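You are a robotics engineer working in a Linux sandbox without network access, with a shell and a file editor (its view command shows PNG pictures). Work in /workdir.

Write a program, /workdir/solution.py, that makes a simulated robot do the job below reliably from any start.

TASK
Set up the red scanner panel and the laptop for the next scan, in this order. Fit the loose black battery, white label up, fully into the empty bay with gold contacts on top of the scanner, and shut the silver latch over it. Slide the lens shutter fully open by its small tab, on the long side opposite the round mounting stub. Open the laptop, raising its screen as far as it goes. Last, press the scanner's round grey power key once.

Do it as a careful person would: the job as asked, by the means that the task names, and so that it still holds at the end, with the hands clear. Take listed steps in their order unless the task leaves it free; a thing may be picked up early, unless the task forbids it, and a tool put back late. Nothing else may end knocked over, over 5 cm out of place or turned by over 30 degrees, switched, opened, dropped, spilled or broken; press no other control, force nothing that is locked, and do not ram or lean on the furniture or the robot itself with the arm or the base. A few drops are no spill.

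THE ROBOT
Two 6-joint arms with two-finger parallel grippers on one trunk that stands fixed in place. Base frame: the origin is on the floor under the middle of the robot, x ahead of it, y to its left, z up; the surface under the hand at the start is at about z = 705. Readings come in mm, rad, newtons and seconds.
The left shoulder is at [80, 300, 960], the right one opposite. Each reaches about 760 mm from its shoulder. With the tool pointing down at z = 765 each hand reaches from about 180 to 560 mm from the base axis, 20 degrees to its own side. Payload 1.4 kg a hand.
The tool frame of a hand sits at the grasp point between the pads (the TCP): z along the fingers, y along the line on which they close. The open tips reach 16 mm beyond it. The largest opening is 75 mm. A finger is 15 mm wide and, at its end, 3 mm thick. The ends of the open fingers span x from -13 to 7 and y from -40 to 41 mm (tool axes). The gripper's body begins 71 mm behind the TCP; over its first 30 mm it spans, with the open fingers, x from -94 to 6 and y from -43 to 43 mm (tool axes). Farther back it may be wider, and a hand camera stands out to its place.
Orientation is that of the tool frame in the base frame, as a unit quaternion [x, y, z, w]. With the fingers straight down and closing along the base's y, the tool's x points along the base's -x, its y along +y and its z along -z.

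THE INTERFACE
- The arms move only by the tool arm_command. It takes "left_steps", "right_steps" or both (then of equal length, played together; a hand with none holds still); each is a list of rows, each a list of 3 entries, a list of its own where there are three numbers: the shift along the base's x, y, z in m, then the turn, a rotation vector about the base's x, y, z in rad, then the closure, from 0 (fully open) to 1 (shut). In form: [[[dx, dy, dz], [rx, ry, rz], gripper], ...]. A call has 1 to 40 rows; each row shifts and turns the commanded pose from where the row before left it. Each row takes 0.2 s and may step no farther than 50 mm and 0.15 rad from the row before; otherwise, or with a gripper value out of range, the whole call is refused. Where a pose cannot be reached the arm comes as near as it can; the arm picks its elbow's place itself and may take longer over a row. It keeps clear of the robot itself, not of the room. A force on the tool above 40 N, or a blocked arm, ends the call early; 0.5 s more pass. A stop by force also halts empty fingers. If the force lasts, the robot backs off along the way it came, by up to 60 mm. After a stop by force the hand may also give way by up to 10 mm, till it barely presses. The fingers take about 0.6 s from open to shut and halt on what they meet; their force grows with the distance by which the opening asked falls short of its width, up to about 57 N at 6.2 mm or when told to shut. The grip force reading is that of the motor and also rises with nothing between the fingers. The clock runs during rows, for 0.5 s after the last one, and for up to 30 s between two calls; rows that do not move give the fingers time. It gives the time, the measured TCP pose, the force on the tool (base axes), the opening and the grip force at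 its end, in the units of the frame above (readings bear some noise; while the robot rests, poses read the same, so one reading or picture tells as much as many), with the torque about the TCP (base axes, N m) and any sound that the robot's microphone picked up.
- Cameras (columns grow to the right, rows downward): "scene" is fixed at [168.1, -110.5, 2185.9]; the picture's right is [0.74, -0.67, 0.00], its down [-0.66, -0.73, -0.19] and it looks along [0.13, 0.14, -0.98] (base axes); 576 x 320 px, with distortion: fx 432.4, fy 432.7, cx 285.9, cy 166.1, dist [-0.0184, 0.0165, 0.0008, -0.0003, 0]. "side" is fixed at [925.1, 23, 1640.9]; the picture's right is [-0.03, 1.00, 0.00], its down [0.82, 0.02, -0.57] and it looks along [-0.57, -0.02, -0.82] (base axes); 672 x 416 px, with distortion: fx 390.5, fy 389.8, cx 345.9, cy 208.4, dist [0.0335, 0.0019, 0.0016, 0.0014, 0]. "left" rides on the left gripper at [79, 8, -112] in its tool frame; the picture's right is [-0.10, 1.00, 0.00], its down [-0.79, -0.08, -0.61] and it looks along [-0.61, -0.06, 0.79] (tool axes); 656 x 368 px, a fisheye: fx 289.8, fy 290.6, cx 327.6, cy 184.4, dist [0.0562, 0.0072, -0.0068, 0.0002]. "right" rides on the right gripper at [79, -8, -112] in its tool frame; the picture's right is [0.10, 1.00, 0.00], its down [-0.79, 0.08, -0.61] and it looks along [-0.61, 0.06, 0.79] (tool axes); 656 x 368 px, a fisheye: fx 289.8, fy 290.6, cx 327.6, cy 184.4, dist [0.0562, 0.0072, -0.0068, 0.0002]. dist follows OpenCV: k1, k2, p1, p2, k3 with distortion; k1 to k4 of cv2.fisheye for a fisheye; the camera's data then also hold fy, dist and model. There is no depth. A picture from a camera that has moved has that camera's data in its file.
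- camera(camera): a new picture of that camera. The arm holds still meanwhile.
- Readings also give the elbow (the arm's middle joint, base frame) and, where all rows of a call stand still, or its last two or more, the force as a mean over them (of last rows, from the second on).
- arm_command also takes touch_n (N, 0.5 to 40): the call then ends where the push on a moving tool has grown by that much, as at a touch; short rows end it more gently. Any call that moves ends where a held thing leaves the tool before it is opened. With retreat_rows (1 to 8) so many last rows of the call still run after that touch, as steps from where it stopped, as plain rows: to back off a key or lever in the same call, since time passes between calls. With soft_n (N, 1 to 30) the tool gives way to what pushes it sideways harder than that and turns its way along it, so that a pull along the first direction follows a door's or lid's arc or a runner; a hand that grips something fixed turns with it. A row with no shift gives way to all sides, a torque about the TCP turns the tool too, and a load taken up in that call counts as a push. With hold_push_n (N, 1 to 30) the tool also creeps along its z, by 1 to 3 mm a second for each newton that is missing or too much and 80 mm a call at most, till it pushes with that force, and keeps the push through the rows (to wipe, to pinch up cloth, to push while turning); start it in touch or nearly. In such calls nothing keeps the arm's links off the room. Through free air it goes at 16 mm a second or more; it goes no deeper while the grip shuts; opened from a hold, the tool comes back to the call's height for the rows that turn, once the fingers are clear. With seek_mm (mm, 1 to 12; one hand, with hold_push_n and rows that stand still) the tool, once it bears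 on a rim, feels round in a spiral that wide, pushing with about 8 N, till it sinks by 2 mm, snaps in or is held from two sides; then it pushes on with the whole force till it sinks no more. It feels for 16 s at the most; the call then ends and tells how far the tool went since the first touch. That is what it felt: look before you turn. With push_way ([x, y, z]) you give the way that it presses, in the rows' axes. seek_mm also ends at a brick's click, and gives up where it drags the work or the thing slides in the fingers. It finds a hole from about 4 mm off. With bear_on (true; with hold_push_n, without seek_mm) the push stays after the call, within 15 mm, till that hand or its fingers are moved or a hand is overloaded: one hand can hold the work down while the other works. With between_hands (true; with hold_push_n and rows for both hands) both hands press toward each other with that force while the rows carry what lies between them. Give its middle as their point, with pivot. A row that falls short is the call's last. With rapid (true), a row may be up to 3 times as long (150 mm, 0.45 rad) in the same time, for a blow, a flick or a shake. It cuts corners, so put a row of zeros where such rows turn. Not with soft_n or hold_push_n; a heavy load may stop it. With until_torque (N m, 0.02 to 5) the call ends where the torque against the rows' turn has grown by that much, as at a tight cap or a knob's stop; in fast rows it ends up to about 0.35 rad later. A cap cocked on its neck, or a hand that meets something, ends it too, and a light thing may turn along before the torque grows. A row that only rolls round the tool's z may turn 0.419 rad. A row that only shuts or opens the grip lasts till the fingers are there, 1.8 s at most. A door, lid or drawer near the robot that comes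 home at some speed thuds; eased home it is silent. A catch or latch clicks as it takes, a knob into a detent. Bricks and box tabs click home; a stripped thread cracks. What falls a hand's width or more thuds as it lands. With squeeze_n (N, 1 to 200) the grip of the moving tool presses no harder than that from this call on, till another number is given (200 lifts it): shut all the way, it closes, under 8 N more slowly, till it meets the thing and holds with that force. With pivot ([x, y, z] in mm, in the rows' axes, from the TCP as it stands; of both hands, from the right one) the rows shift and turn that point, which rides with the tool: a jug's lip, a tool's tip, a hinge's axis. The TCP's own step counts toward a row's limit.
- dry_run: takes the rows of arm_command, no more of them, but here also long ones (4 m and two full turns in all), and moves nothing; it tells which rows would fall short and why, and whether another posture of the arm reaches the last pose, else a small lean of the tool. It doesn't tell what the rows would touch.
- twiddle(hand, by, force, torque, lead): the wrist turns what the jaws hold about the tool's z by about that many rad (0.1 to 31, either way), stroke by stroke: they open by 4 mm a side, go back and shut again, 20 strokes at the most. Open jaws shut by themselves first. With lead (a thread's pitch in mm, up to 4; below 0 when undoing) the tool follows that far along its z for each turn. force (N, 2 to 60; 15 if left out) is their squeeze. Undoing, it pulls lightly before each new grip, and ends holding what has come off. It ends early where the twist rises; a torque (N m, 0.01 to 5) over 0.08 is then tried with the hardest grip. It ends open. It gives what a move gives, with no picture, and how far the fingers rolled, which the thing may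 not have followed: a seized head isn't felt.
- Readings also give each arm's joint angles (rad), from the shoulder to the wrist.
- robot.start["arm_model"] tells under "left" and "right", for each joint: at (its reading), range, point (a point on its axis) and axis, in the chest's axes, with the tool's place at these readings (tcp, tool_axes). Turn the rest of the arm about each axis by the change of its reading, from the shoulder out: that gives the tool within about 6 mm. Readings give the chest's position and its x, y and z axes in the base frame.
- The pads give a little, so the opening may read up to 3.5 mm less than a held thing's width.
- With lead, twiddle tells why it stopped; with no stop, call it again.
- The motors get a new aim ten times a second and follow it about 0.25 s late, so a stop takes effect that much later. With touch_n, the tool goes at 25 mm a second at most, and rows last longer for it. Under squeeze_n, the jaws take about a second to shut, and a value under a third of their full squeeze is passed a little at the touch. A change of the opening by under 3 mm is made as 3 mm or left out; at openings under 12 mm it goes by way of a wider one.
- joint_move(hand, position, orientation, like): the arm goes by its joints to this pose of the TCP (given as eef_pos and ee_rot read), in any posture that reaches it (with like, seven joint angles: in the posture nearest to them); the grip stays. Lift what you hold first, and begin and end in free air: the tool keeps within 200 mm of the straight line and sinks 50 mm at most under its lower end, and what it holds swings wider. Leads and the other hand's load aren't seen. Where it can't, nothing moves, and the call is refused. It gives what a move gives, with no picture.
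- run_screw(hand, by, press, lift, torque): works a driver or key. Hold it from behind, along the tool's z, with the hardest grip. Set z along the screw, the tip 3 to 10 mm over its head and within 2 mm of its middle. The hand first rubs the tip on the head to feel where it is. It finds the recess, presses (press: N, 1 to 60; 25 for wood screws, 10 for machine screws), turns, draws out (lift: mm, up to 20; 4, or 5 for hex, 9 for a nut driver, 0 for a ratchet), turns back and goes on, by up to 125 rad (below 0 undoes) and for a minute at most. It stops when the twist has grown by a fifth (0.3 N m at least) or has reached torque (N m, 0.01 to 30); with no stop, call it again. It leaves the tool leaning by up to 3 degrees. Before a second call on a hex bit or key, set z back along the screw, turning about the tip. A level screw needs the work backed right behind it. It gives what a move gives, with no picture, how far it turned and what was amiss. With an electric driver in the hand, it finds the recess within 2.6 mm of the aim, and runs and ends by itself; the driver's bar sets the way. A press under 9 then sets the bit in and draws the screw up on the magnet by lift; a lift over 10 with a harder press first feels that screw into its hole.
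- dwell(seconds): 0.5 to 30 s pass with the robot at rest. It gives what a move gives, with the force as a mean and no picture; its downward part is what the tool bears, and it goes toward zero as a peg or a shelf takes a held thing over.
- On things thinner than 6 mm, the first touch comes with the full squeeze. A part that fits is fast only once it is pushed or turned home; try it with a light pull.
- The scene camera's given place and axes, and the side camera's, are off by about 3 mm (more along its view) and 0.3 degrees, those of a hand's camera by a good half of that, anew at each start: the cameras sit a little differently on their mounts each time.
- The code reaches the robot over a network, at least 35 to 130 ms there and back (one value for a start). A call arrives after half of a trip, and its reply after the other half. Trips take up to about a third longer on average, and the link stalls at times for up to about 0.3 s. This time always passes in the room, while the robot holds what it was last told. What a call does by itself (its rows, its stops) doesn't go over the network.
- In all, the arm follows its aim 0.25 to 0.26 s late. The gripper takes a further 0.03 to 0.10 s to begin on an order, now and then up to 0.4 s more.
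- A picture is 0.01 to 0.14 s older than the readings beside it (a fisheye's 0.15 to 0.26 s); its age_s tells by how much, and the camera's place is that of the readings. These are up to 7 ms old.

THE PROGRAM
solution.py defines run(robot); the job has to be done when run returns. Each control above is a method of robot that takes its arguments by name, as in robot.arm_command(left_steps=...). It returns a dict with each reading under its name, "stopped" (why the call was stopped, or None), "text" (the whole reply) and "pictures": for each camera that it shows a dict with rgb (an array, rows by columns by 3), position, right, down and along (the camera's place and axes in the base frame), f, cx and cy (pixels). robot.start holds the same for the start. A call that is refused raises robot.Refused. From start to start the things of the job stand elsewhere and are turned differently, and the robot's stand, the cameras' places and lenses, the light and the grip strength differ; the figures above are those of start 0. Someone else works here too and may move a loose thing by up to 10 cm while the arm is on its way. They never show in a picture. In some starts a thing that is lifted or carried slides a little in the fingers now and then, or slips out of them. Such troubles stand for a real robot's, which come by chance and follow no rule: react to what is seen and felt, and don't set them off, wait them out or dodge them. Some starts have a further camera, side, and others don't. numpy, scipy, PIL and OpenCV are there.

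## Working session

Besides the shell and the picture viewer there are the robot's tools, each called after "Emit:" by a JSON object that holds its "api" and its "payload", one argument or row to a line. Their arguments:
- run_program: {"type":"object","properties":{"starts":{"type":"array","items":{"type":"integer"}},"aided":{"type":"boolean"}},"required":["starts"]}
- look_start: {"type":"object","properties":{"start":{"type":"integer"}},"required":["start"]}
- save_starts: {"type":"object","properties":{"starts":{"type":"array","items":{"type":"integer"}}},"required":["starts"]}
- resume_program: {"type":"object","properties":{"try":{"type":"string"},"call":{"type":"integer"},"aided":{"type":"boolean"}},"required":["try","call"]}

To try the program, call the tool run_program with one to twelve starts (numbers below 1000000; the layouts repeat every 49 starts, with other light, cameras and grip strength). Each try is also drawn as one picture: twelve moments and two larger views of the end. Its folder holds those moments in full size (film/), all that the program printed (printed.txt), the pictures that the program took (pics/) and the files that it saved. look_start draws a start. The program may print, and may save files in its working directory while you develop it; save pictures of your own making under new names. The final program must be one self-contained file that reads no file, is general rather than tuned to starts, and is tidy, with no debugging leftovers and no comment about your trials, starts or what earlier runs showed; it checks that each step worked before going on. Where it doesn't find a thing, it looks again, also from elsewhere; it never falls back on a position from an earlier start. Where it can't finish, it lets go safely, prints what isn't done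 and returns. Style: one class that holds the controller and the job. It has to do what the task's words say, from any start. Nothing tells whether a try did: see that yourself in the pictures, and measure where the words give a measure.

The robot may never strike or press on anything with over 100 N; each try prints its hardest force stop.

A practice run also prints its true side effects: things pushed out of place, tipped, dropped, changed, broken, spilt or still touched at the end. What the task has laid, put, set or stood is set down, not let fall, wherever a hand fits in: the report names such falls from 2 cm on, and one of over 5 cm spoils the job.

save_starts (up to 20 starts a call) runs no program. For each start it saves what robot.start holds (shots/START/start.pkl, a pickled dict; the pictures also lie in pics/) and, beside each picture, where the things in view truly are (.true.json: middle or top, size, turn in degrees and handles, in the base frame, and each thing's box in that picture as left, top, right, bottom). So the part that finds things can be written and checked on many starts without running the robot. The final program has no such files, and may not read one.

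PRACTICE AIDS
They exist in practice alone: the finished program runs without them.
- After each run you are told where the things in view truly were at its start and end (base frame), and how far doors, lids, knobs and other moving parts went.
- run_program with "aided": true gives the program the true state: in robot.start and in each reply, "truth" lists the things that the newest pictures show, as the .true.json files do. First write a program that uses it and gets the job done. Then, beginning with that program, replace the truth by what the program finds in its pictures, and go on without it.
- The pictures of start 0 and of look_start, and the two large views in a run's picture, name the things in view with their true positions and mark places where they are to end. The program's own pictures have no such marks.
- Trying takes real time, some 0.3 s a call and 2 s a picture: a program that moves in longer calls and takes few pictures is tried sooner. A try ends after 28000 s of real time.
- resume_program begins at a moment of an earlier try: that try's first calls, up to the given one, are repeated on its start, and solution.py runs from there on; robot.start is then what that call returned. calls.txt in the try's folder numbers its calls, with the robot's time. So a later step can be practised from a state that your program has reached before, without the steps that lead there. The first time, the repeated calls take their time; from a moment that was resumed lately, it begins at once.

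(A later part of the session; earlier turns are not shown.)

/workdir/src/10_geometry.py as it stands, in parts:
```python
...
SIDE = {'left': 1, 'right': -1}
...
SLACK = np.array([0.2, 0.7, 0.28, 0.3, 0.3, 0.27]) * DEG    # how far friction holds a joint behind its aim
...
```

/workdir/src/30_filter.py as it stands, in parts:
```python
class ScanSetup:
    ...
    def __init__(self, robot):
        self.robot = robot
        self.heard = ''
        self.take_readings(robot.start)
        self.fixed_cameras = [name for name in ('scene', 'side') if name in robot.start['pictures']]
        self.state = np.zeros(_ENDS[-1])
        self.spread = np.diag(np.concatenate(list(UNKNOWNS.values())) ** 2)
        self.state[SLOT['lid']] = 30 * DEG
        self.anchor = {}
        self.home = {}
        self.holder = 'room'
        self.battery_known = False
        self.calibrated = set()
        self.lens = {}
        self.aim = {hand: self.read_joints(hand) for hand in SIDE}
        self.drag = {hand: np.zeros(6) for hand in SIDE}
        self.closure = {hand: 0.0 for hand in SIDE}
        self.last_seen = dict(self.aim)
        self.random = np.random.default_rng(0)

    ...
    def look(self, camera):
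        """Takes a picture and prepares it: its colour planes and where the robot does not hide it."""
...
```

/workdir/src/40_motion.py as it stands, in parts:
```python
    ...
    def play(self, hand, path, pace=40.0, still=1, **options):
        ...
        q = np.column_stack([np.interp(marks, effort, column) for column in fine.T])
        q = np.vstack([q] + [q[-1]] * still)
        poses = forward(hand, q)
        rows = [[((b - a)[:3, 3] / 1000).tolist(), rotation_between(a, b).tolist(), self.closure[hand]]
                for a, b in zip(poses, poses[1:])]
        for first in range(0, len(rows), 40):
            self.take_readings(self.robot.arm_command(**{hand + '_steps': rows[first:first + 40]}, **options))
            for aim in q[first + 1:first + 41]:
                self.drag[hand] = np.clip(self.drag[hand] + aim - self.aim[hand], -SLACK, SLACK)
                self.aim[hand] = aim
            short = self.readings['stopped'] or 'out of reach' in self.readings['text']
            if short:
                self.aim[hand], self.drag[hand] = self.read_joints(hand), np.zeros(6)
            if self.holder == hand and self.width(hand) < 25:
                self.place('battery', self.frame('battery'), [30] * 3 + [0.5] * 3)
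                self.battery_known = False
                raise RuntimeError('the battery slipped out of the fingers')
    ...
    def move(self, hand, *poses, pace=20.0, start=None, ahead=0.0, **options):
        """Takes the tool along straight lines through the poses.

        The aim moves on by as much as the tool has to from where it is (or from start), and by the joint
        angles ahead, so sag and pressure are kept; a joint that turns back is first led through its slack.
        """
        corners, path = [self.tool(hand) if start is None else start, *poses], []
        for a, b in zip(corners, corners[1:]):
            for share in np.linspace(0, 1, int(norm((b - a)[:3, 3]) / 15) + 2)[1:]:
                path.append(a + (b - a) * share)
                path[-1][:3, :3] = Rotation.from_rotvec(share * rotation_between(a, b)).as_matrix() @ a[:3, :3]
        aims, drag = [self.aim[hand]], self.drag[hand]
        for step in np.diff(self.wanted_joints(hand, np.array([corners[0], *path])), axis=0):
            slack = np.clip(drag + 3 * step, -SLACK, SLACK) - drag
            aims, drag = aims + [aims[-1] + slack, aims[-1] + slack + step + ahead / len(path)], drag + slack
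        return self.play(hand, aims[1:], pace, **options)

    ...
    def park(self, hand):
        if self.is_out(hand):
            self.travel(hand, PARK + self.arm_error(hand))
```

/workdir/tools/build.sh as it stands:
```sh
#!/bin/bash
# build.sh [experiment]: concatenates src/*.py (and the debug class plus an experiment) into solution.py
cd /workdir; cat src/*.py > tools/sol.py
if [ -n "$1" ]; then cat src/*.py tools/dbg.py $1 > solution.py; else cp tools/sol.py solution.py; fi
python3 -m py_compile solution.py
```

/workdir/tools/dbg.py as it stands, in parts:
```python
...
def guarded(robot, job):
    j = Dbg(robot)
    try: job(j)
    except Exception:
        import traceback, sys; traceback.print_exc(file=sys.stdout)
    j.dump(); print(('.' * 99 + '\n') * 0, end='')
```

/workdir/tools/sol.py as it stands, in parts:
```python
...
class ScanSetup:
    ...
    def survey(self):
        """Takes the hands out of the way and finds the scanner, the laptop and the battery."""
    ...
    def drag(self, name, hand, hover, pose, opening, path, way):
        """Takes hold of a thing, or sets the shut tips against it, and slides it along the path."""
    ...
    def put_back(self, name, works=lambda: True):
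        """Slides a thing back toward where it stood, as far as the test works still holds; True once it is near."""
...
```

```bash
cd /workdir; python3 - <<'E'
import re
for f in ('src/30_filter.py','src/40_motion.py'):
    s=open(f).read()
    s=s.replace('self.drag[hand]','self.trail[hand]').replace('self.drag = ','self.trail = ')
    s=s.replace('aims, drag = [self.aim[hand]]','aims, trail = [self.aim[hand]]').replace('np.clip(drag + 3 * step, -SLACK, SLACK) - drag','np.clip(trail + 3 * step, -SLACK, SLACK) - trail').replace('aims, drag = aims + [aims[-1] + slack, aims[-1] + slack + step + ahead / len(path)], drag + slack','aims, trail = aims + [aims[-1] + slack, aims[-1] + slack + step + ahead / len(path)], trail + slack')
    open(f,'w').write(s)
E
grep -n "drag" src/30_filter.py src/40_motion.py
cat > exp/e10.py <<'E'
def run(robot): guarded(robot, job)
def job(j):
    j.survey()
    for step in (j.fit_battery, j.shut_latch, j.open_shutter, lambda: j.put_back('scanner'), j.open_laptop, lambda: j.put_back('laptop'), j.press_power_key):
        print('STEP', step.__name__, j.readings['t'])
        print('->', step())
    for h in SIDE: j.park(h)
    for c in j.fixed_cameras: j.look(c)
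    print('\n'*2500)
E
tools/build.sh exp/e10.py
```

```text
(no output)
```

Emit:
{"api": "run_program", "payload": {
  "starts": [0]
}}

```text
start 0: the program ran to its end; ended at 368 s after 243 calls; force stops 3, the hardest at 40 N; side effects: none; picture: runs/015_start0/film.png
truly, at the start (base frame, mm): red scanner panel middle [337.0, -48.0, 755.0], turned -78.0 degrees; battery latch middle [386.0, -25.0, 811.0], turned to 90.0 degrees (shut 0.0, open 90.0); lens shutter middle [350.0, -174.0, 742.0], slid to 0.0 (shut 0.0, open 34.0); laptop lid middle [737.0, 140.0, 815.0], turned to 30.0 degrees (shut 0.0, open 110.0); scanner power key middle [209.0, -35.0, 775.0], slid to -0.0 (shut 0.0, open 2.0); battery pack middle [300.0, 200.0, 720.0], turned -90.0 degrees; scanner scan key middle [248.0, -27.0, 775.0], slid to -0.0 (shut 0.0, open 2.0); laptop space key middle [698.0, 196.0, 738.0], slid to -0.0 (shut 0.0, open 2.0); laptop middle [714.0, 168.0, 725.0], turned -87.0 degrees; laptop escape key middle [788.0, 316.0, 738.0], slid to -0.0 (shut 0.0, open 2.0); laptop cord middle [616.0, 431.0, 540.0]; laptop enter key middle [742.0, 60.0, 738.0], slid to -0.0 (shut 0.0, open 2.0)
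truly, at the end (base frame, mm): red scanner panel middle [337.0, -48.0, 755.0], turned -78.0 degrees; battery latch middle [411.0, 13.0, 811.0], turned to 0.0 degrees (shut 0.0, open 90.0); lens shutter middle [383.0, -167.0, 742.0], slid to 34.0 (shut 0.0, open 34.0); laptop lid middle [854.0, 136.0, 880.0], turned to 96.2 degrees (shut 0.0, open 110.0); scanner power key middle [209.0, -35.0, 775.0], slid to -0.0 (shut 0.0, open 2.0); laptop space key middle [676.0, 149.0, 738.0], slid to -0.0 (shut 0.0, open 2.0); laptop middle [697.0, 126.0, 725.0], turned -75.0 degrees; laptop enter key middle [747.0, 25.0, 738.0], slid to -0.0 (shut 0.0, open 2.0); laptop escape key middle [739.0, 286.0, 738.0], slid to -0.0 (shut 0.0, open 2.0); battery pack middle [430.0, 17.0, 789.0], turned -78.0 degrees; laptop power key middle [857.0, -48.0, 738.0], slid to -0.0 (shut 0.0, open 2.0); keyboard middle [1038.0, 143.0, 798.0], turned -90.0 degrees; computer mouse middle [1013.0, -101.0, 802.0], turned -82.0 degrees
truly, parts that move: battery latch turns from 0 (shut) to 90 (open) degrees: 90 at the start, -0 to 90 on the way, 0 at the end; lens shutter slides from 0 (shut) to 34 (open) mm: 0 at the start, 0 to 34 on the way, 34 at the end; laptop lid turns from 0 (shut) to 110 (open) degrees: 30 at the start, 26.2 to 96.4 on the way, 96.2 at the end; scanner power key slides from 0 (shut) to 2 (open) mm: -0 at the start, -0 to -0 on the way, -0 at the end; scanner scan key slides from 0 (shut) to 2 (open) mm: -0 at the start, -0 to -0 on the way, -0 at the end; laptop space key slides from 0 (shut) to 2 (open) mm: -0 at the start, -0 to -0 on the way, -0 at the end; laptop escape key slides from 0 (shut) to 2 (open) mm: -0 at the start, -0 to -0 on the way, -0 at the end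; laptop enter key slides from 0 (shut) to 2 (open) mm: -0 at the start, -0 to -0 on the way, -0 at the end
 81 True
  see 58 side ('laptop', 'screen') 0.97 36 True
  see 58 left ('laptop', 'screen') 0.38 34 False
dragged [17.1 -0.1 -0.7 -0.  -0.   3.4] guess [19.7 -3.5  0.   0.  -0.   9.7]; from home [35.1 -6.2 -1.1 -0.  -0.  10.6] t320
plan_drag 2.9s
drag laptop left hold [-219.1 -263.9   31.3 -144.    31.9  -51.5] way [1. 0. 0.] to [39.6  4.9  0.   0.   0.  14.2] t320
  see 59 left ('laptop', 'screen') 0.47 42 False
push 1.3 N 5.5 mm l t334 err [ 0.7  5.8 -0.8] [-0.2  0.2  1. ] F [-1.1, 2.9, 1.2] w 0.0 41.2
push 5.7 N 17.9 mm l t335 err [ 3.7 19.2 -6.4] [1.9 0.2 3.2] F [2.5, 8.9, -4.0] w 0.0 41.6
push 17.8 N 46.3 mm l t337 err [ 15.8  55.1 -14.8] [ 7.4  0.1 10.6] F [-0.6, 20.1, -4.9] w 0.0 41.0
  !! left 339.4 stopped in row 8 (left hand): the arm was blocked (hand on something outside); the commanded pose is now the measured one 
  see 62 scene ('laptop', 'screen') 0.51 80 True
  see 62 side ('laptop', 'screen') 0.97 36 True
  see 62 left ('laptop', 'screen') 0.42 40 False
dragged [ 1.2 -0.  -0.3  0.  -0.   0. ] guess [ 0.  0.  0. -0. -0. -0.]; from home [36.3 -6.  -1.4 -0.  -0.  10.6] t344
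plan_drag 2.6s
drag laptop left hold [-219.1 -263.9   31.3 -144.    31.9  -51.5] way [1. 0. 0.] to [39.6  4.9  0.   0.   0.  14.2] t344
  see 63 left ('laptop', 'screen') 0.50 41 False
push 2.8 N 11.9 mm l t357 err [ 0.3 12.  -1.5] [0.5 0.5 1.8] F [1.4, 5.9, -1.5] w 0.0 41.3
push 6.9 N 16.8 mm l t359 err [ 4.5 18.3 -4.6] [ 2.3 -0.2  2.8] F [3.2, 10.5, -3.8] w 0.0 41.4
push 18.9 N 45.9 mm l t361 err [ 15.4  54.6 -12.5] [ 7.8 -0.4 10.6] F [-0.9, 19.2, -1.2] w 0.0 40.9
  !! left 362.9 stopped in row 8 (left hand): the arm was blocked (hand on something outside); the commanded pose is now the measured one 
  see 66 scene ('laptop', 'screen') 0.52 82 True
  see 66 side ('laptop', 'screen') 0.97 36 True
  see 66 left ('laptop', 'screen') 0.43 41 False
dragged [ 2.3 -1.2 -0.3 -0.   0.   0. ] guess [-0.  0.  0.  0.  0. -0.]; from home [38.8 -6.7 -1.7 -0.  -0.  10.7] t368
Traceback (most recent call last):
  File "solution.py", line 1545, in guarded
    try: job(j)
         ~~~^^^
  File "solution.py", line 1554, in job
    print('->', step())
                ~~~~^^
  File "solution.py", line 1367, in open_laptop
    self.bring_within_reach('laptop', self.lid_within_reach)
    ~~~~~~~~~~~~~~~~~~~~~~~^^^^^^^^^^^^^^^^^^^^^^^^^^^^^^^^^
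  File "solution.py", line 1478, in bring_within_reach
    raise RuntimeError(f'the {name} is out of reach')
RuntimeError: the laptop is out of reach
```

```bash
cd /workdir; tools/pr 015 170 | head -230
```

```text
/workdir/runs/015_start0
  see 1 side ('scanner',) 0.86 121 True
  see 1 side ('laptop',) 1.00 42 True
  see 1 side ('battery',) 1.00 36 True
STEP fit_battery 8.6
  see 2 left ('scanner',) 0.00 0 False
pick left pitch 0 [ 0.  0. 28.] battery at [302.7 201.2 705.   -0.    0.  -88.1]
  see 3 left ('scanner',) 0.98 106 True
  see 4 left ('scanner',) 0.90 55 True
  see 5 left ('scanner',) 0.82 42 True
  see 6 left ('battery',) 1.00 32 True
  see 6 left ('scanner',) 0.85 47 True
  see 7 left ('battery',) 1.00 33 True
  see 7 left ('scanner',) 1.00 35 True
  see 8 left ('battery',) 1.00 33 True
  see 8 left ('scanner',) 1.00 30 True
hover in bay [ 1.2  2.2 14.5  3.4 -6.4 -0.3]
down in bay [ 4.3  3.3  7.3  4.  -7.2 -0.1]
  HEARD 41.5 snap
in in bay [-1.   1.1 -0.5  0.3 -0.5 -0.2]
  see 9 left ('battery',) 1.00 33 True
  see 9 left ('scanner',) 1.00 35 True
end in bay [-0.5  2.1 -0.1  0.4 -0.7  0. ]
  see 10 left ('scanner', 'battery') 0.90 89 True
left in bay [-0.5  2.7 -0.6  0.8 -0.4  0. ]
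-> True
STEP shut_latch 46.6
  see 11 left ('scanner',) 0.95 82 True
  see 12 left ('scanner',) 0.95 82 True
push 0.4 N 2.0 mm l t60 err [-2.   0.4 -0.7] [ 0.2  0.6 -0.1] F [-3.8, 4.1, -0.3] w 0.0 43.6
push 1.8 N 8.5 mm l t61 err [-9.1 -0.8 -0.8] [ 0.4  1.9 -0.4] F [-6.6, 4.3, 0.5] w 0.0 43.9
push 1.4 N -2.5 mm l t63 err [-0.4  3.7 -1. ] [0.3 1.  0.3] F [-5.9, 3.9, 1.1] w 0.0 44.0
push 1.1 N -2.1 mm l t64 err [-1.7  2.8 -2. ] [0.7 1.  0.3] F [2.2, -5.7, 0.9] w 0.0 43.7
push 0.9 N -1.4 mm l t66 err [-3.6  1.4 -3.1] [0.5 1.  0. ] F [3.2, -6.1, 0.2] w 0.0 43.6
  HEARD 66.7 click
push 1.0 N 0.9 mm l t67 err [-2.8 -1.9 -4.1] [-0.2  1.2 -0.1] F [3.4, -5.9, -1.0] w 0.0 43.8
push 1.1 N 0.6 mm l t68 err [-2.8 -1.6 -4.1] [-0.1  1.3 -0.2] F [3.5, -5.7, -0.7] w 0.0 43.3
  see 14 left ('scanner', 'battery') 0.98 97 True
-> True
STEP open_shutter 72.6
  see 15 right ('scanner',) 0.98 109 True
  see 16 right ('scanner',) 1.00 52 True
  see 17 right ('scanner',) 1.00 45 True
push 0.2 N 1.9 mm r t90 err [-1.7 -1.1  0.1] [-0.   0.2  0. ] F [-3.6, 0.2, 1.8] w 0.0 38.9
push 1.2 N 9.1 mm r t92 err [-8.1 -2.9 -0.1] [-0.4  1.8  0.4] F [-4.5, -0.3, 2.2] w 0.0 39.0
push 1.6 N 3.4 mm r t93 err [-2.7 -2.4  0.4] [-0.1  0.7  0.3] F [-5.0, 0.2, 1.2] w 0.0 38.9
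push 1.8 N 2.2 mm r t94 err [-1.6 -2.3  0.5] [-0.1  0.5  0.3] F [-1.7, -0.1, 0.5] w 0.0 39.3
push 2.1 N 2.0 mm r t95 err [-1.3 -2.4  0.5] [-0.1  0.4  0.3] F [-1.3, 0.8, 0.8] w 0.0 39.7
push 2.3 N 1.8 mm r t96 err [-1.2 -2.5  0.6] [-0.1  0.5  0.3] F [-5.3, -0.6, 0.0] w 0.0 39.0
  see 19 right ('scanner',) 0.77 88 True
-> True
STEP <lambda> 105.5
-> True
STEP open_laptop 105.5
  see 22 scene ('laptop', 'screen') 0.75 68 True
  see 22 side ('laptop', 'screen') 1.00 42 True
  see 22 right ('laptop', 'screen') 0.49 82 False
lid 30.0 laptop [710.8 165.9 706.9   0.   -0.  -87.2] t110
plan_drag 4.6s
drag laptop left hold [ -80.  -218.7  169.2   -0.   155.9   90. ] way [ 0. -1.  0.] to [  6.8 -59.5   0.    0.    0.   13.1] t110
  see 23 left ('laptop', 'screen') 0.59 19 False
push 0.0 N 0.0 mm l t131 err [0. 0. 0.] [0. 0. 0.] F [-4.5, 0.8, 0.5] w 12.2 56.9
push 7.0 N 19.0 mm l t133 err [18.1  6.4 -1.9] [-0.3 -1.6 -3.3] F [20.5, 2.1, -10.7] w 11.8 57.0
push 11.4 N 11.8 mm l t134 err [11.1  4.5 -9.6] [ 0.4 -0.8 -1.8] F [19.3, 2.9, -4.3] w 12.5 57.3
push 13.8 N 6.3 mm l t136 err [  5.7   3.3 -12.9] [ 0.5 -0.3 -1.5] F [20.0, 3.3, -3.0] w 12.8 57.1
push 15.7 N 5.2 mm l t137 err [  4.4   3.6 -15. ] [ 0.9  0.1 -1.5] F [20.4, 5.6, -1.1] w 12.8 56.7
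push 16.9 N 3.4 mm l t138 err [  2.8   2.5 -15.3] [ 0.9  0.1 -1.2] F [20.7, 5.5, -4.4] w 12.8 57.1
push 17.6 N 1.7 mm l t139 err [  1.3   1.7 -15.4] [ 0.9  0.  -1. ] F [21.9, 5.5, -3.5] w 12.8 57.0
push 17.6 N 0.0 mm l t140 err [ -0.3   0.8 -15.8] [ 0.9  0.1 -0.8] F [19.4, 6.2, -3.3] w 12.8 57.3
  see 26 scene ('laptop', 'screen') 0.97 104 True
  see 26 side ('laptop', 'screen') 0.77 50 True
  see 26 left ('laptop', 'screen') 0.45 77 False
dragged [  5.5 -50.5   0.5  -0.   -0.   10.4] guess [  6.8 -59.5   0.    0.   -0.   13.1]; from home [  5.5 -50.5   0.5  -0.   -0.   10.4] t149
stroke left [ 28. 105.] [ -60.  -230.    -6.3  -71.6   -6.6    3.2] t149
  see 27 left ('laptop', 'screen') 0.58 38 False
push 1.0 N 9.6 mm l t156 err [-3.3 -0.6 -8.8] [ 0.6  1.2 -0.4] F [-2.4, 0.3, -4.5] w 0.0 41.2
push 6.3 N 50.4 mm l t157 err [-20.9  -4.2 -45.3] [ 3.4  7.8 -1.1] F [-8.9, -1.1, -7.0] w 0.0 41.2
  !! left 160.0 stopped in row 7 (left hand): the arm was blocked (hand on something outside); the commanded pose is now the measured one 
lid by tip 34.7 t160
  see 30 scene ('laptop', 'screen') 0.99 109 True
  see 30 side ('laptop', 'screen') 0.80 51 True
  see 30 left ('laptop', 'screen') 0.60 96 True
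lid 37.7 laptop [658.6 156.8 707.3   0.   -0.  -77.2] t165
stroke left [ 38. 134.] [-180.  -130.    -6.1  -62.3   -7.     2.7] t165
  see 31 left ('laptop', 'screen') 0.50 19 False
push 0.4 N 4.3 mm l t173 err [-1.3 -0.6 -4.3] [ 0.   0.5 -0.3] F [-1.2, -1.2, -2.4] w 0.0 40.7
push 2.8 N 25.0 mm l t174 err [ -8.9  -3.3 -25.6] [ 0.4  3.9 -0.6] F [-6.6, -1.0, -4.8] w 0.0 41.3
push 7.0 N 36.5 mm l t176 err [-14.4  -3.7 -41.7] [ 0.9  6.9 -1.2] F [-10.5, -1.6, -7.0] w 0.0 41.2
  !! left 178.5 stopped in row 6 (left hand): the arm was blocked; the commanded pose is now the measured one 
lid by tip 41.7 t178
  see 34 scene ('laptop', 'screen') 0.92 104 True
  see 34 side ('laptop', 'screen') 0.37 21 False
  see 34 left ('laptop', 'screen') 0.65 86 True
lid 39.5 laptop [662.8 162.5 707.5   0.   -0.  -79.4] t186
stroke left [ 40. 134.] [-180.  -100.    -6.2  -60.3   -9.2    3.4] t186
  see 35 left ('laptop', 'screen') 0.47 15 False
push 0.1 N 1.3 mm l t196 err [ 2.3 -0.7 -3.4] [-0.1  0.3 -0.1] F [-1.2, -0.3, -3.7] w 0.0 41.1
push 1.1 N 10.6 mm l t197 err [ -1.3  -1.6 -13.7] [ 0.1  2.1 -0.2] F [-2.3, -1.5, -2.5] w 0.0 41.1
push 3.6 N 21.3 mm l t198 err [ -8.5  -3.3 -25.1] [ 1.   3.5 -0.7] F [-13.4, -2.1, -3.1] w 0.0 40.9
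push 6.7 N 20.4 mm l t200 err [ -8.5  -2.6 -30.5] [ 1.7  5.5 -1.2] F [-16.4, 0.0, -1.6] w 0.0 41.2
push 10.0 N 14.9 mm l t201 err [ -6.3  -1.9 -36. ] [ 1.7  6.1 -1.2] F [-15.8, -1.5, 0.1] w 0.0 41.0
push 14.4 N 10.7 mm l t202 err [ -7.5  -1.8 -43.6] [ 1.3  7.6 -0.9] F [-16.8, -2.5, 0.5] w 0.0 41.0
push 18.4 N 4.5 mm l t204 err [-10.    0.2 -51. ] [ 1.2  8.8 -0.8] F [-16.2, -2.3, 0.5] w 0.0 40.8
lid by tip 87.2 t204
  see 38 scene ('laptop', 'screen') 0.32 43 False
  see 38 side ('laptop', 'screen') 0.14 12 False
  see 38 left ('laptop', 'screen') 0.28 28 False
lid 87.2 laptop [662.8 162.5 707.5   0.   -0.  -79.4] t209
stroke left [ 87. 134.] [-180.  -100.    -4.7  -12.8   -9.4   -0.6] t209
  !! left 212.3 stopped in row 7 (left hand): the force on the tool passed its limit at 40 N (the readings are from after the stop); the commanded pose is now the measure
  see 39 left ('laptop', 'screen') 0.13 7 False
push 2.7 N 4.6 mm l t217 err [-4.1 -1.6 -5.6] [ 0.1  0.4 -0.1] F [-11.7, -1.2, 4.0] w 0.0 40.9
push 10.7 N 5.1 mm l t219 err [-6.  -2.3 -9.9] [ 0.3  1.8 -0.3] F [-16.1, -2.3, 4.6] w 0.0 41.7
push 15.3 N 1.8 mm l t220 err [ -5.2  -1.2 -12. ] [ 0.3  2.1 -0.4] F [-18.3, -2.0, 5.2] w 0.0 41.2
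  !! left 221.4 stopped in row 5 (left hand): the force on the tool passed its limit at 40 N (the readings are from after the stop); the commanded pose is now the measure
lid by tip 112.6 t221
  see 42 scene ('laptop', 'screen') 0.53 68 True
  see 42 side ('laptop', 'screen') 0.30 13 False
  see 42 left ('laptop', 'screen') 0.44 43 False
lid 116.4 laptop [673.8 178.5 707.5   0.   -0.  -87.8] t226
plan_drag 2.8s
drag laptop left hold [-219.1 -263.9   31.3 -144.    31.9  -51.5] way [ 0.97 -0.26  0.  ] to [39.7 -3.7  0.   0.   0.  19.4] t226
  see 43 left ('laptop', 'screen') 0.37 25 False
push 0.0 N -1.9 mm l t238 err [-1.  -1.6 -1.1] [-0.3  0.3 -0.1] F [2.7, 2.8, -2.3] w 0.0 41.5
push 0.0 N -1.2 mm l t239 err [-0.  -1.1 -0.6] [-0.4 -0.  -0.4] F [4.8, 3.3, -3.4] w 0.0 41.2
push 0.0 N -1.8 mm l t242 err [ 0.6 -1.6  2.5] [-0.7  0.2 -0.4] F [3.3, 2.5, -2.6] w 0.0 41.3
push 0.0 N -1.8 mm l t243 err [-0.7 -1.7  1.8] [-0.5  0.1 -0.6] F [3.8, 2.5, -4.7] w 0.0 40.9
push 0.0 N -1.8 mm l t244 err [-0.9 -1.7  1.4] [-0.5  0.2 -0.6] F [2.9, 1.7, -2.7] w 0.0 40.8
  see 46 scene ('laptop', 'screen') 0.52 63 True
  see 46 side ('laptop', 'screen') 0.33 14 False
  see 46 left ('laptop', 'screen') 0.31 31 False
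dragged [ 0.2 16.4 -0.   0.  -0.  -0. ] guess [39.7 -3.7  0.   0.  -0.  19.4]; from home [-14.  -20.3   0.6  -0.    0.   -0.6] t250
plan_drag 3.2s
drag laptop left hold [-217.3 -263.9   31.3  -72.8  114.3  -12.2] way [ 0.97 -0.26  0.  ] to [59.4 -0.4  0.   0.   0.  29.2] t250
  see 47 left ('laptop', 'screen') 0.54 30 False
push 0.8 N 5.3 mm l t263 err [-0.5  5.5 -4.9] [ 0.3 -0.2  0.2] F [11.1, 7.9, -3.8] w 0.0 41.2
push 8.5 N 48.6 mm l t265 err [22.9 45.3 -4.2] [ 7.8 -5.2  3.5] F [5.3, 9.4, -4.2] w 0.0 41.4
push 17.1 N 54.5 mm l t267 err [26.4 52.7 -2.8] [10.1 -5.7  4.8] F [3.7, 19.1, -1.1] w 0.0 41.1
push 23.2 N 35.8 mm l t269 err [21.1 36.2 -1.8] [ 8.7 -3.6  4.6] F [0.4, 25.0, 2.3] w 0.0 40.8
push 5.2 N -91.8 mm l t272 err [-25.8 -99.4  32.6] [-13.3  -0.6 -16.5] F [2.9, 0.5, -2.3] w 0.0 40.8
push 0.0 N -20.1 mm l t274 err [ 11.9 -16.8  11.2] [-1.1 -3.2 -2.2] F [-0.3, -1.7, -1.7] w 0.0 40.6
  see 50 scene ('laptop', 'screen') 0.47 73 False
  see 50 side ('laptop', 'screen') 0.15 10 False
  see 50 left ('laptop', 'screen') 0.29 24 False
dragged [59.4 -0.4  0.   0.   0.  29.2] guess [59.4 -0.4  0.   0.   0.  29.2]; from home [ 45.4 -21.4   0.6  -0.    0.   28.6] t280
stroke left [131. 134.] [-180.  -175.    -4.7   15.5    9.6    6.2] t280
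  !! left 282.6 stopped in row 6 (left hand): the force on the tool passed its limit at 40 N (the readings are from after the stop); the commanded pose is now the measure
  see 51 left ('laptop', 'screen') 0.11 6 False
push 1.1 N 5.9 mm l t290 err [ 0.2 -1.6  8.2] [-0.1 -0.5 -0.1] F [-9.2, -2.1, 1.4] w 0.0 41.9
push 0.8 N -1.7 mm l t291 err [-3.6  3.3 -3.8] [-0.   0.9  0.3] F [-9.6, -1.7, 0.9] w 0.0 41.5
push 0.8 N -0.1 mm l t292 err [-2.4  3.  -0.5] [-0.   0.8  0.3] F [-9.7, 0.0, 0.9] w 0.0 41.7
lid by tip 134.4 t292
  see 54 scene ('laptop', 'screen') 0.58 91 True
  see 54 side ('laptop', 'screen') 0.89 32 True
  see 54 left ('laptop', 'screen') 0.27 25 False
lid 121.5 laptop [699.8 146.  706.5   0.   -0.  -80. ] t297
plan_drag 2.9s
drag laptop left hold [-219.1 -263.9   31.3 -144.    31.9  -51.5] way [ 0.97 -0.26  0.  ] to [39.7 -3.7  0.   0.   0.  19.4] t297
  see 55 left ('laptop', 'screen') 0.50 44 False
push 0.8 N 4.4 mm l t309 err [ 2.1  4.1 -2.1] [ 0.4 -0.3  0.5] F [1.6, 2.4, -1.9] w 0.0 41.1
push 5.2 N 22.9 mm l t310 err [ 5.2 21.9 -8.4] [3.3 0.1 2.9] F [3.0, 8.0, -2.6] w 0.0 40.8
push 19.0 N 64.5 mm l t313 err [ 19.2  64.9 -17.9] [10.9  0.7 11.1] F [-1.4, 21.0, -1.4] w 0.0 41.2
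  !! left 315.1 stopped in row 9 (left hand): the arm was blocked (hand on something outside); the commanded pose is now the measured one 
  see 58 scene ('laptop', 'screen') 0.51 81 True
  see 58 side ('laptop', 'screen') 0.97 36 True
  see 58 left ('laptop', 'screen') 0.38 34 False
dragged [17.1 -0.1 -0.7 -0.  -0.   3.4] guess [19.7 -3.5  0.   0.  -0.   9.7]; from home [35.1 -6.2 -1.1 -0.  -0.  10.6] t320
plan_drag 2.9s
drag laptop left hold [-219.1 -263.9   31.3 -144.    31.9  -51.5] way [1. 0. 0.] to [39.6  4.9  0.   0.   0.  14.2] t320
  see 59 left ('laptop', 'screen') 0.47 42 False
push 1.3 N 5.5 mm l t334 err [ 0.7  5.8 -0.8] [-0.2  0.2  1. ] F [-1.1, 2.9, 1.2] w 0.0 41.2
push 5.7 N 17.9 mm l t335 err [ 3.7 19.2 -6.4] [1.9 0.2 3.2] F [2.5, 8.9, -4.0] w 0.0 41.6
push 17.8 N 46.3 mm l t337 err [ 15.8  55.1 -14.8] [ 7.4  0.1 10.6] F [-0.6, 20.1, -4.9] w 0.0 41.0
  !! left 339.4 stopped in row 8 (left hand): the arm was blocked (hand on something outside); the commanded pose is now the measured one 
  see 62 scene ('laptop', 'screen') 0.51 80 True
  see 62 side ('laptop', 'screen') 0.97 36 True
  see 62 left ('laptop', 'screen') 0.42 40 False
dragged [ 1.2 -0.  -0.3  0.  -0.   0. ] guess [ 0.  0.  0. -0. -0. -0.]; from home [36.3 -6.  -1.4 -0.  -0.  10.6] t344
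plan_drag 2.6s
drag laptop left hold [-219.1 -263.9   31.3 -144.    31.9  -51.5] way [1. 0. 0.] to [39.6  4.9  0.   0.   0.  14.2] t344
  see 63 left ('laptop', 'screen') 0.50 41 False
push 2.8 N 11.9 mm l t357 err [ 0.3 12.  -1.5] [0.5 0.5 1.8] F [1.4, 5.9, -1.5] w 0.0 41.3
push 6.9 N 16.8 mm l t359 err [ 4.5 18.3 -4.6] [ 2.3 -0.2  2.8] F [3.2, 10.5, -3.8] w 0.0 41.4
push 18.9 N 45.9 mm l t361 err [ 15.4  54.6 -12.5] [ 7.8 -0.4 10.6] F [-0.9, 19.2, -1.2] w 0.0 40.9
  !! left 362.9 stopped in row 8 (left hand): the arm was blocked (hand on something outside); the commanded pose is now the measured one 
  see 66 scene ('laptop', 'screen') 0.52 82 True
  see 66 side ('laptop', 'screen') 0.97 36 True
  see 66 left ('laptop', 'screen') 0.43 41 False
dragged [ 2.3 -1.2 -0.3 -0.   0.   0. ] guess [-0.  0.  0.  0.  0. -0.]; from home [38.8 -6.7 -1.7 -0.  -0.  10.7] t368
Traceback (most recent call last):
  File "solution.py", line 1545, in guarded
    try: job(j)
         ~~~^^^
  File "solution.py", line 1554, in job
    print('->', step())
                ~~~~^^
  File "solution.py", line 1367, in open_laptop
    self.bring_within_reach('laptop', self.lid_within_reach)
    ~~~~~~~~~~~~~~~~~~~~~~~^^^^^^^^^^^^^^^^^^^^^^^^^^^^^^^^^
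  File "solution.py", line 1478, in bring_within_reach
    raise RuntimeError(f'the {name} is out of reach')
RuntimeError: the laptop is out of reach
```

View /workdir/runs/015_start0/film.png

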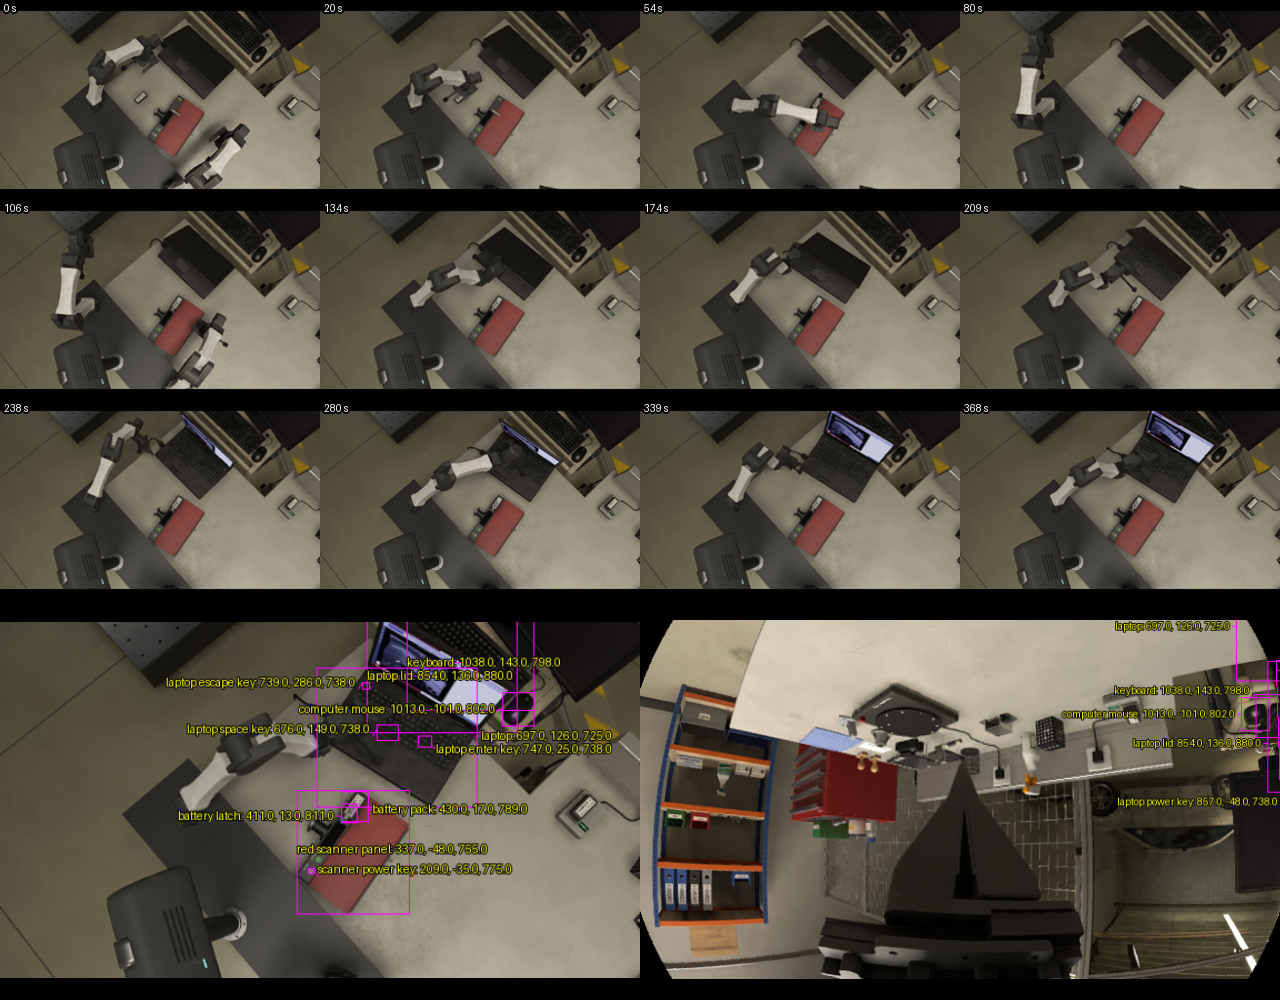

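```bash
cd /workdir; ls exp runs; grep -l -i "lid" exp/*.py; for r in runs/00[4-9]* runs/01[0-4]*; do echo $r; grep -c . $r/printed.txt; grep -i "blocked" $r/printed.txt | cut -c1-200 | head -5; done
```

```text
exp:
e1.py
e10.py
e2.py
e3.py
e4.py
e5.py
e6.py
e7.py
e8.py
e9.py

runs:
004_start10
005_start0
006_start0
007_start0
008_start14
009_start2
009_start25
010_start0
011_start15
012_start0
012_start15
013_start15
014_start15
015_start0
exp/e2.py
exp/e3.py
exp/e4.py
runs/004_start10
59
runs/005_start0
31
runs/006_start0
29
runs/007_start0
62
runs/008_start14
44
144 left t 25.8 pos [627.6 834.1 939.6] err [10.4  1.8 88.8] rot [ 8.1 -8.6 -0.5] F [-2.0, -1.8, 1.3] T [0.08, -0.08, 0.0] w 0.0 0.0 stop stopped in row 7 (left hand): the arm was blocked (hand on som
runs/009_start2
0
runs/009_start25
0
runs/010_start0
75
runs/011_start15
65
runs/012_start0
0
runs/012_start15
0
runs/013_start15
16
runs/014_start15
123
```

```bash
cd /workdir; head -c 1500 runs/015_start0/calls.txt; echo; grep -n -i -B2 -A1 "blocked\|force on" runs/015_start0/calls.txt | cut -c1-260 | head -60; ls runs/015_start0 runs/015_start0/film
```

```text
1 1.4 s arm_command
2 4.1 s arm_command
3 5.8 s arm_command
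4 8.6 s arm_command
5 8.7 s camera
6 8.9 s camera
7 14.2 s arm_command
8 14.4 s camera
9 17.1 s arm_command
10 17.3 s camera
11 20.1 s arm_command
12 20.2 s camera
13 21.9 s arm_command
14 23.0 s arm_command
15 23.1 s camera
16 24.6 s arm_command
17 26.3 s arm_command
18 27.7 s arm_command
19 27.8 s camera
20 30.7 s arm_command
21 30.8 s camera
22 32.5 s arm_command
23 33.5 s arm_command
24 33.6 s camera
25 34.9 s arm_command
26 35.9 s arm_command
27 37.0 s arm_command
28 38.2 s arm_command
29 41.5 s arm_command
30 42.3 s arm_command
31 42.4 s camera
32 43.5 s arm_command
33 45.1 s arm_command
34 46.6 s arm_command
35 46.7 s camera
36 54.5 s arm_command
37 54.6 s camera
38 56.0 s arm_command
39 56.1 s camera
40 57.5 s arm_command
41 58.6 s arm_command
42 59.8 s arm_command
43 61.3 s arm_command
44 62.7 s arm_command
45 64.2 s arm_command
46 65.5 s arm_command
47 66.7 s arm_command
48 67.8 s arm_command
49 68.6 s arm_command
50 70.7 s arm_command
51 70.9 s camera
52 72.6 s arm_command
53 72.8 s camera
54 80.4 s arm_command
55 83.8 s arm_command
56 84.0 s camera
57 85.8 s arm_command
58 85.9 s camera
59 87.3 s arm_command
60 87.4 s camera
61 88.8 s arm_command
62 90.0 s arm_command
63 91.5 s arm_command
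64 93.2 s arm_command
65 94.2 s arm_command
66 95.2 s arm_command
67 96.3 s arm_command
68 97.3 s arm_command
69 99.2 s arm_command
70 99.3 s camera
71 105.5 s arm_command
72 105.7 s camera
73 110.3 s arm_command
74 110
runs/015_start0:
calls.pkl
calls.txt
film
film.png
pics
printed.txt
solution.py
views.pkl

runs/015_start0/film:
00_0s.png
01_20s.png
02_54s.png
03_80s.png
04_106s.png
05_134s.png
06_174s.png
07_209s.png
08_238s.png
09_280s.png
10_339s.png
11_368s.png
```

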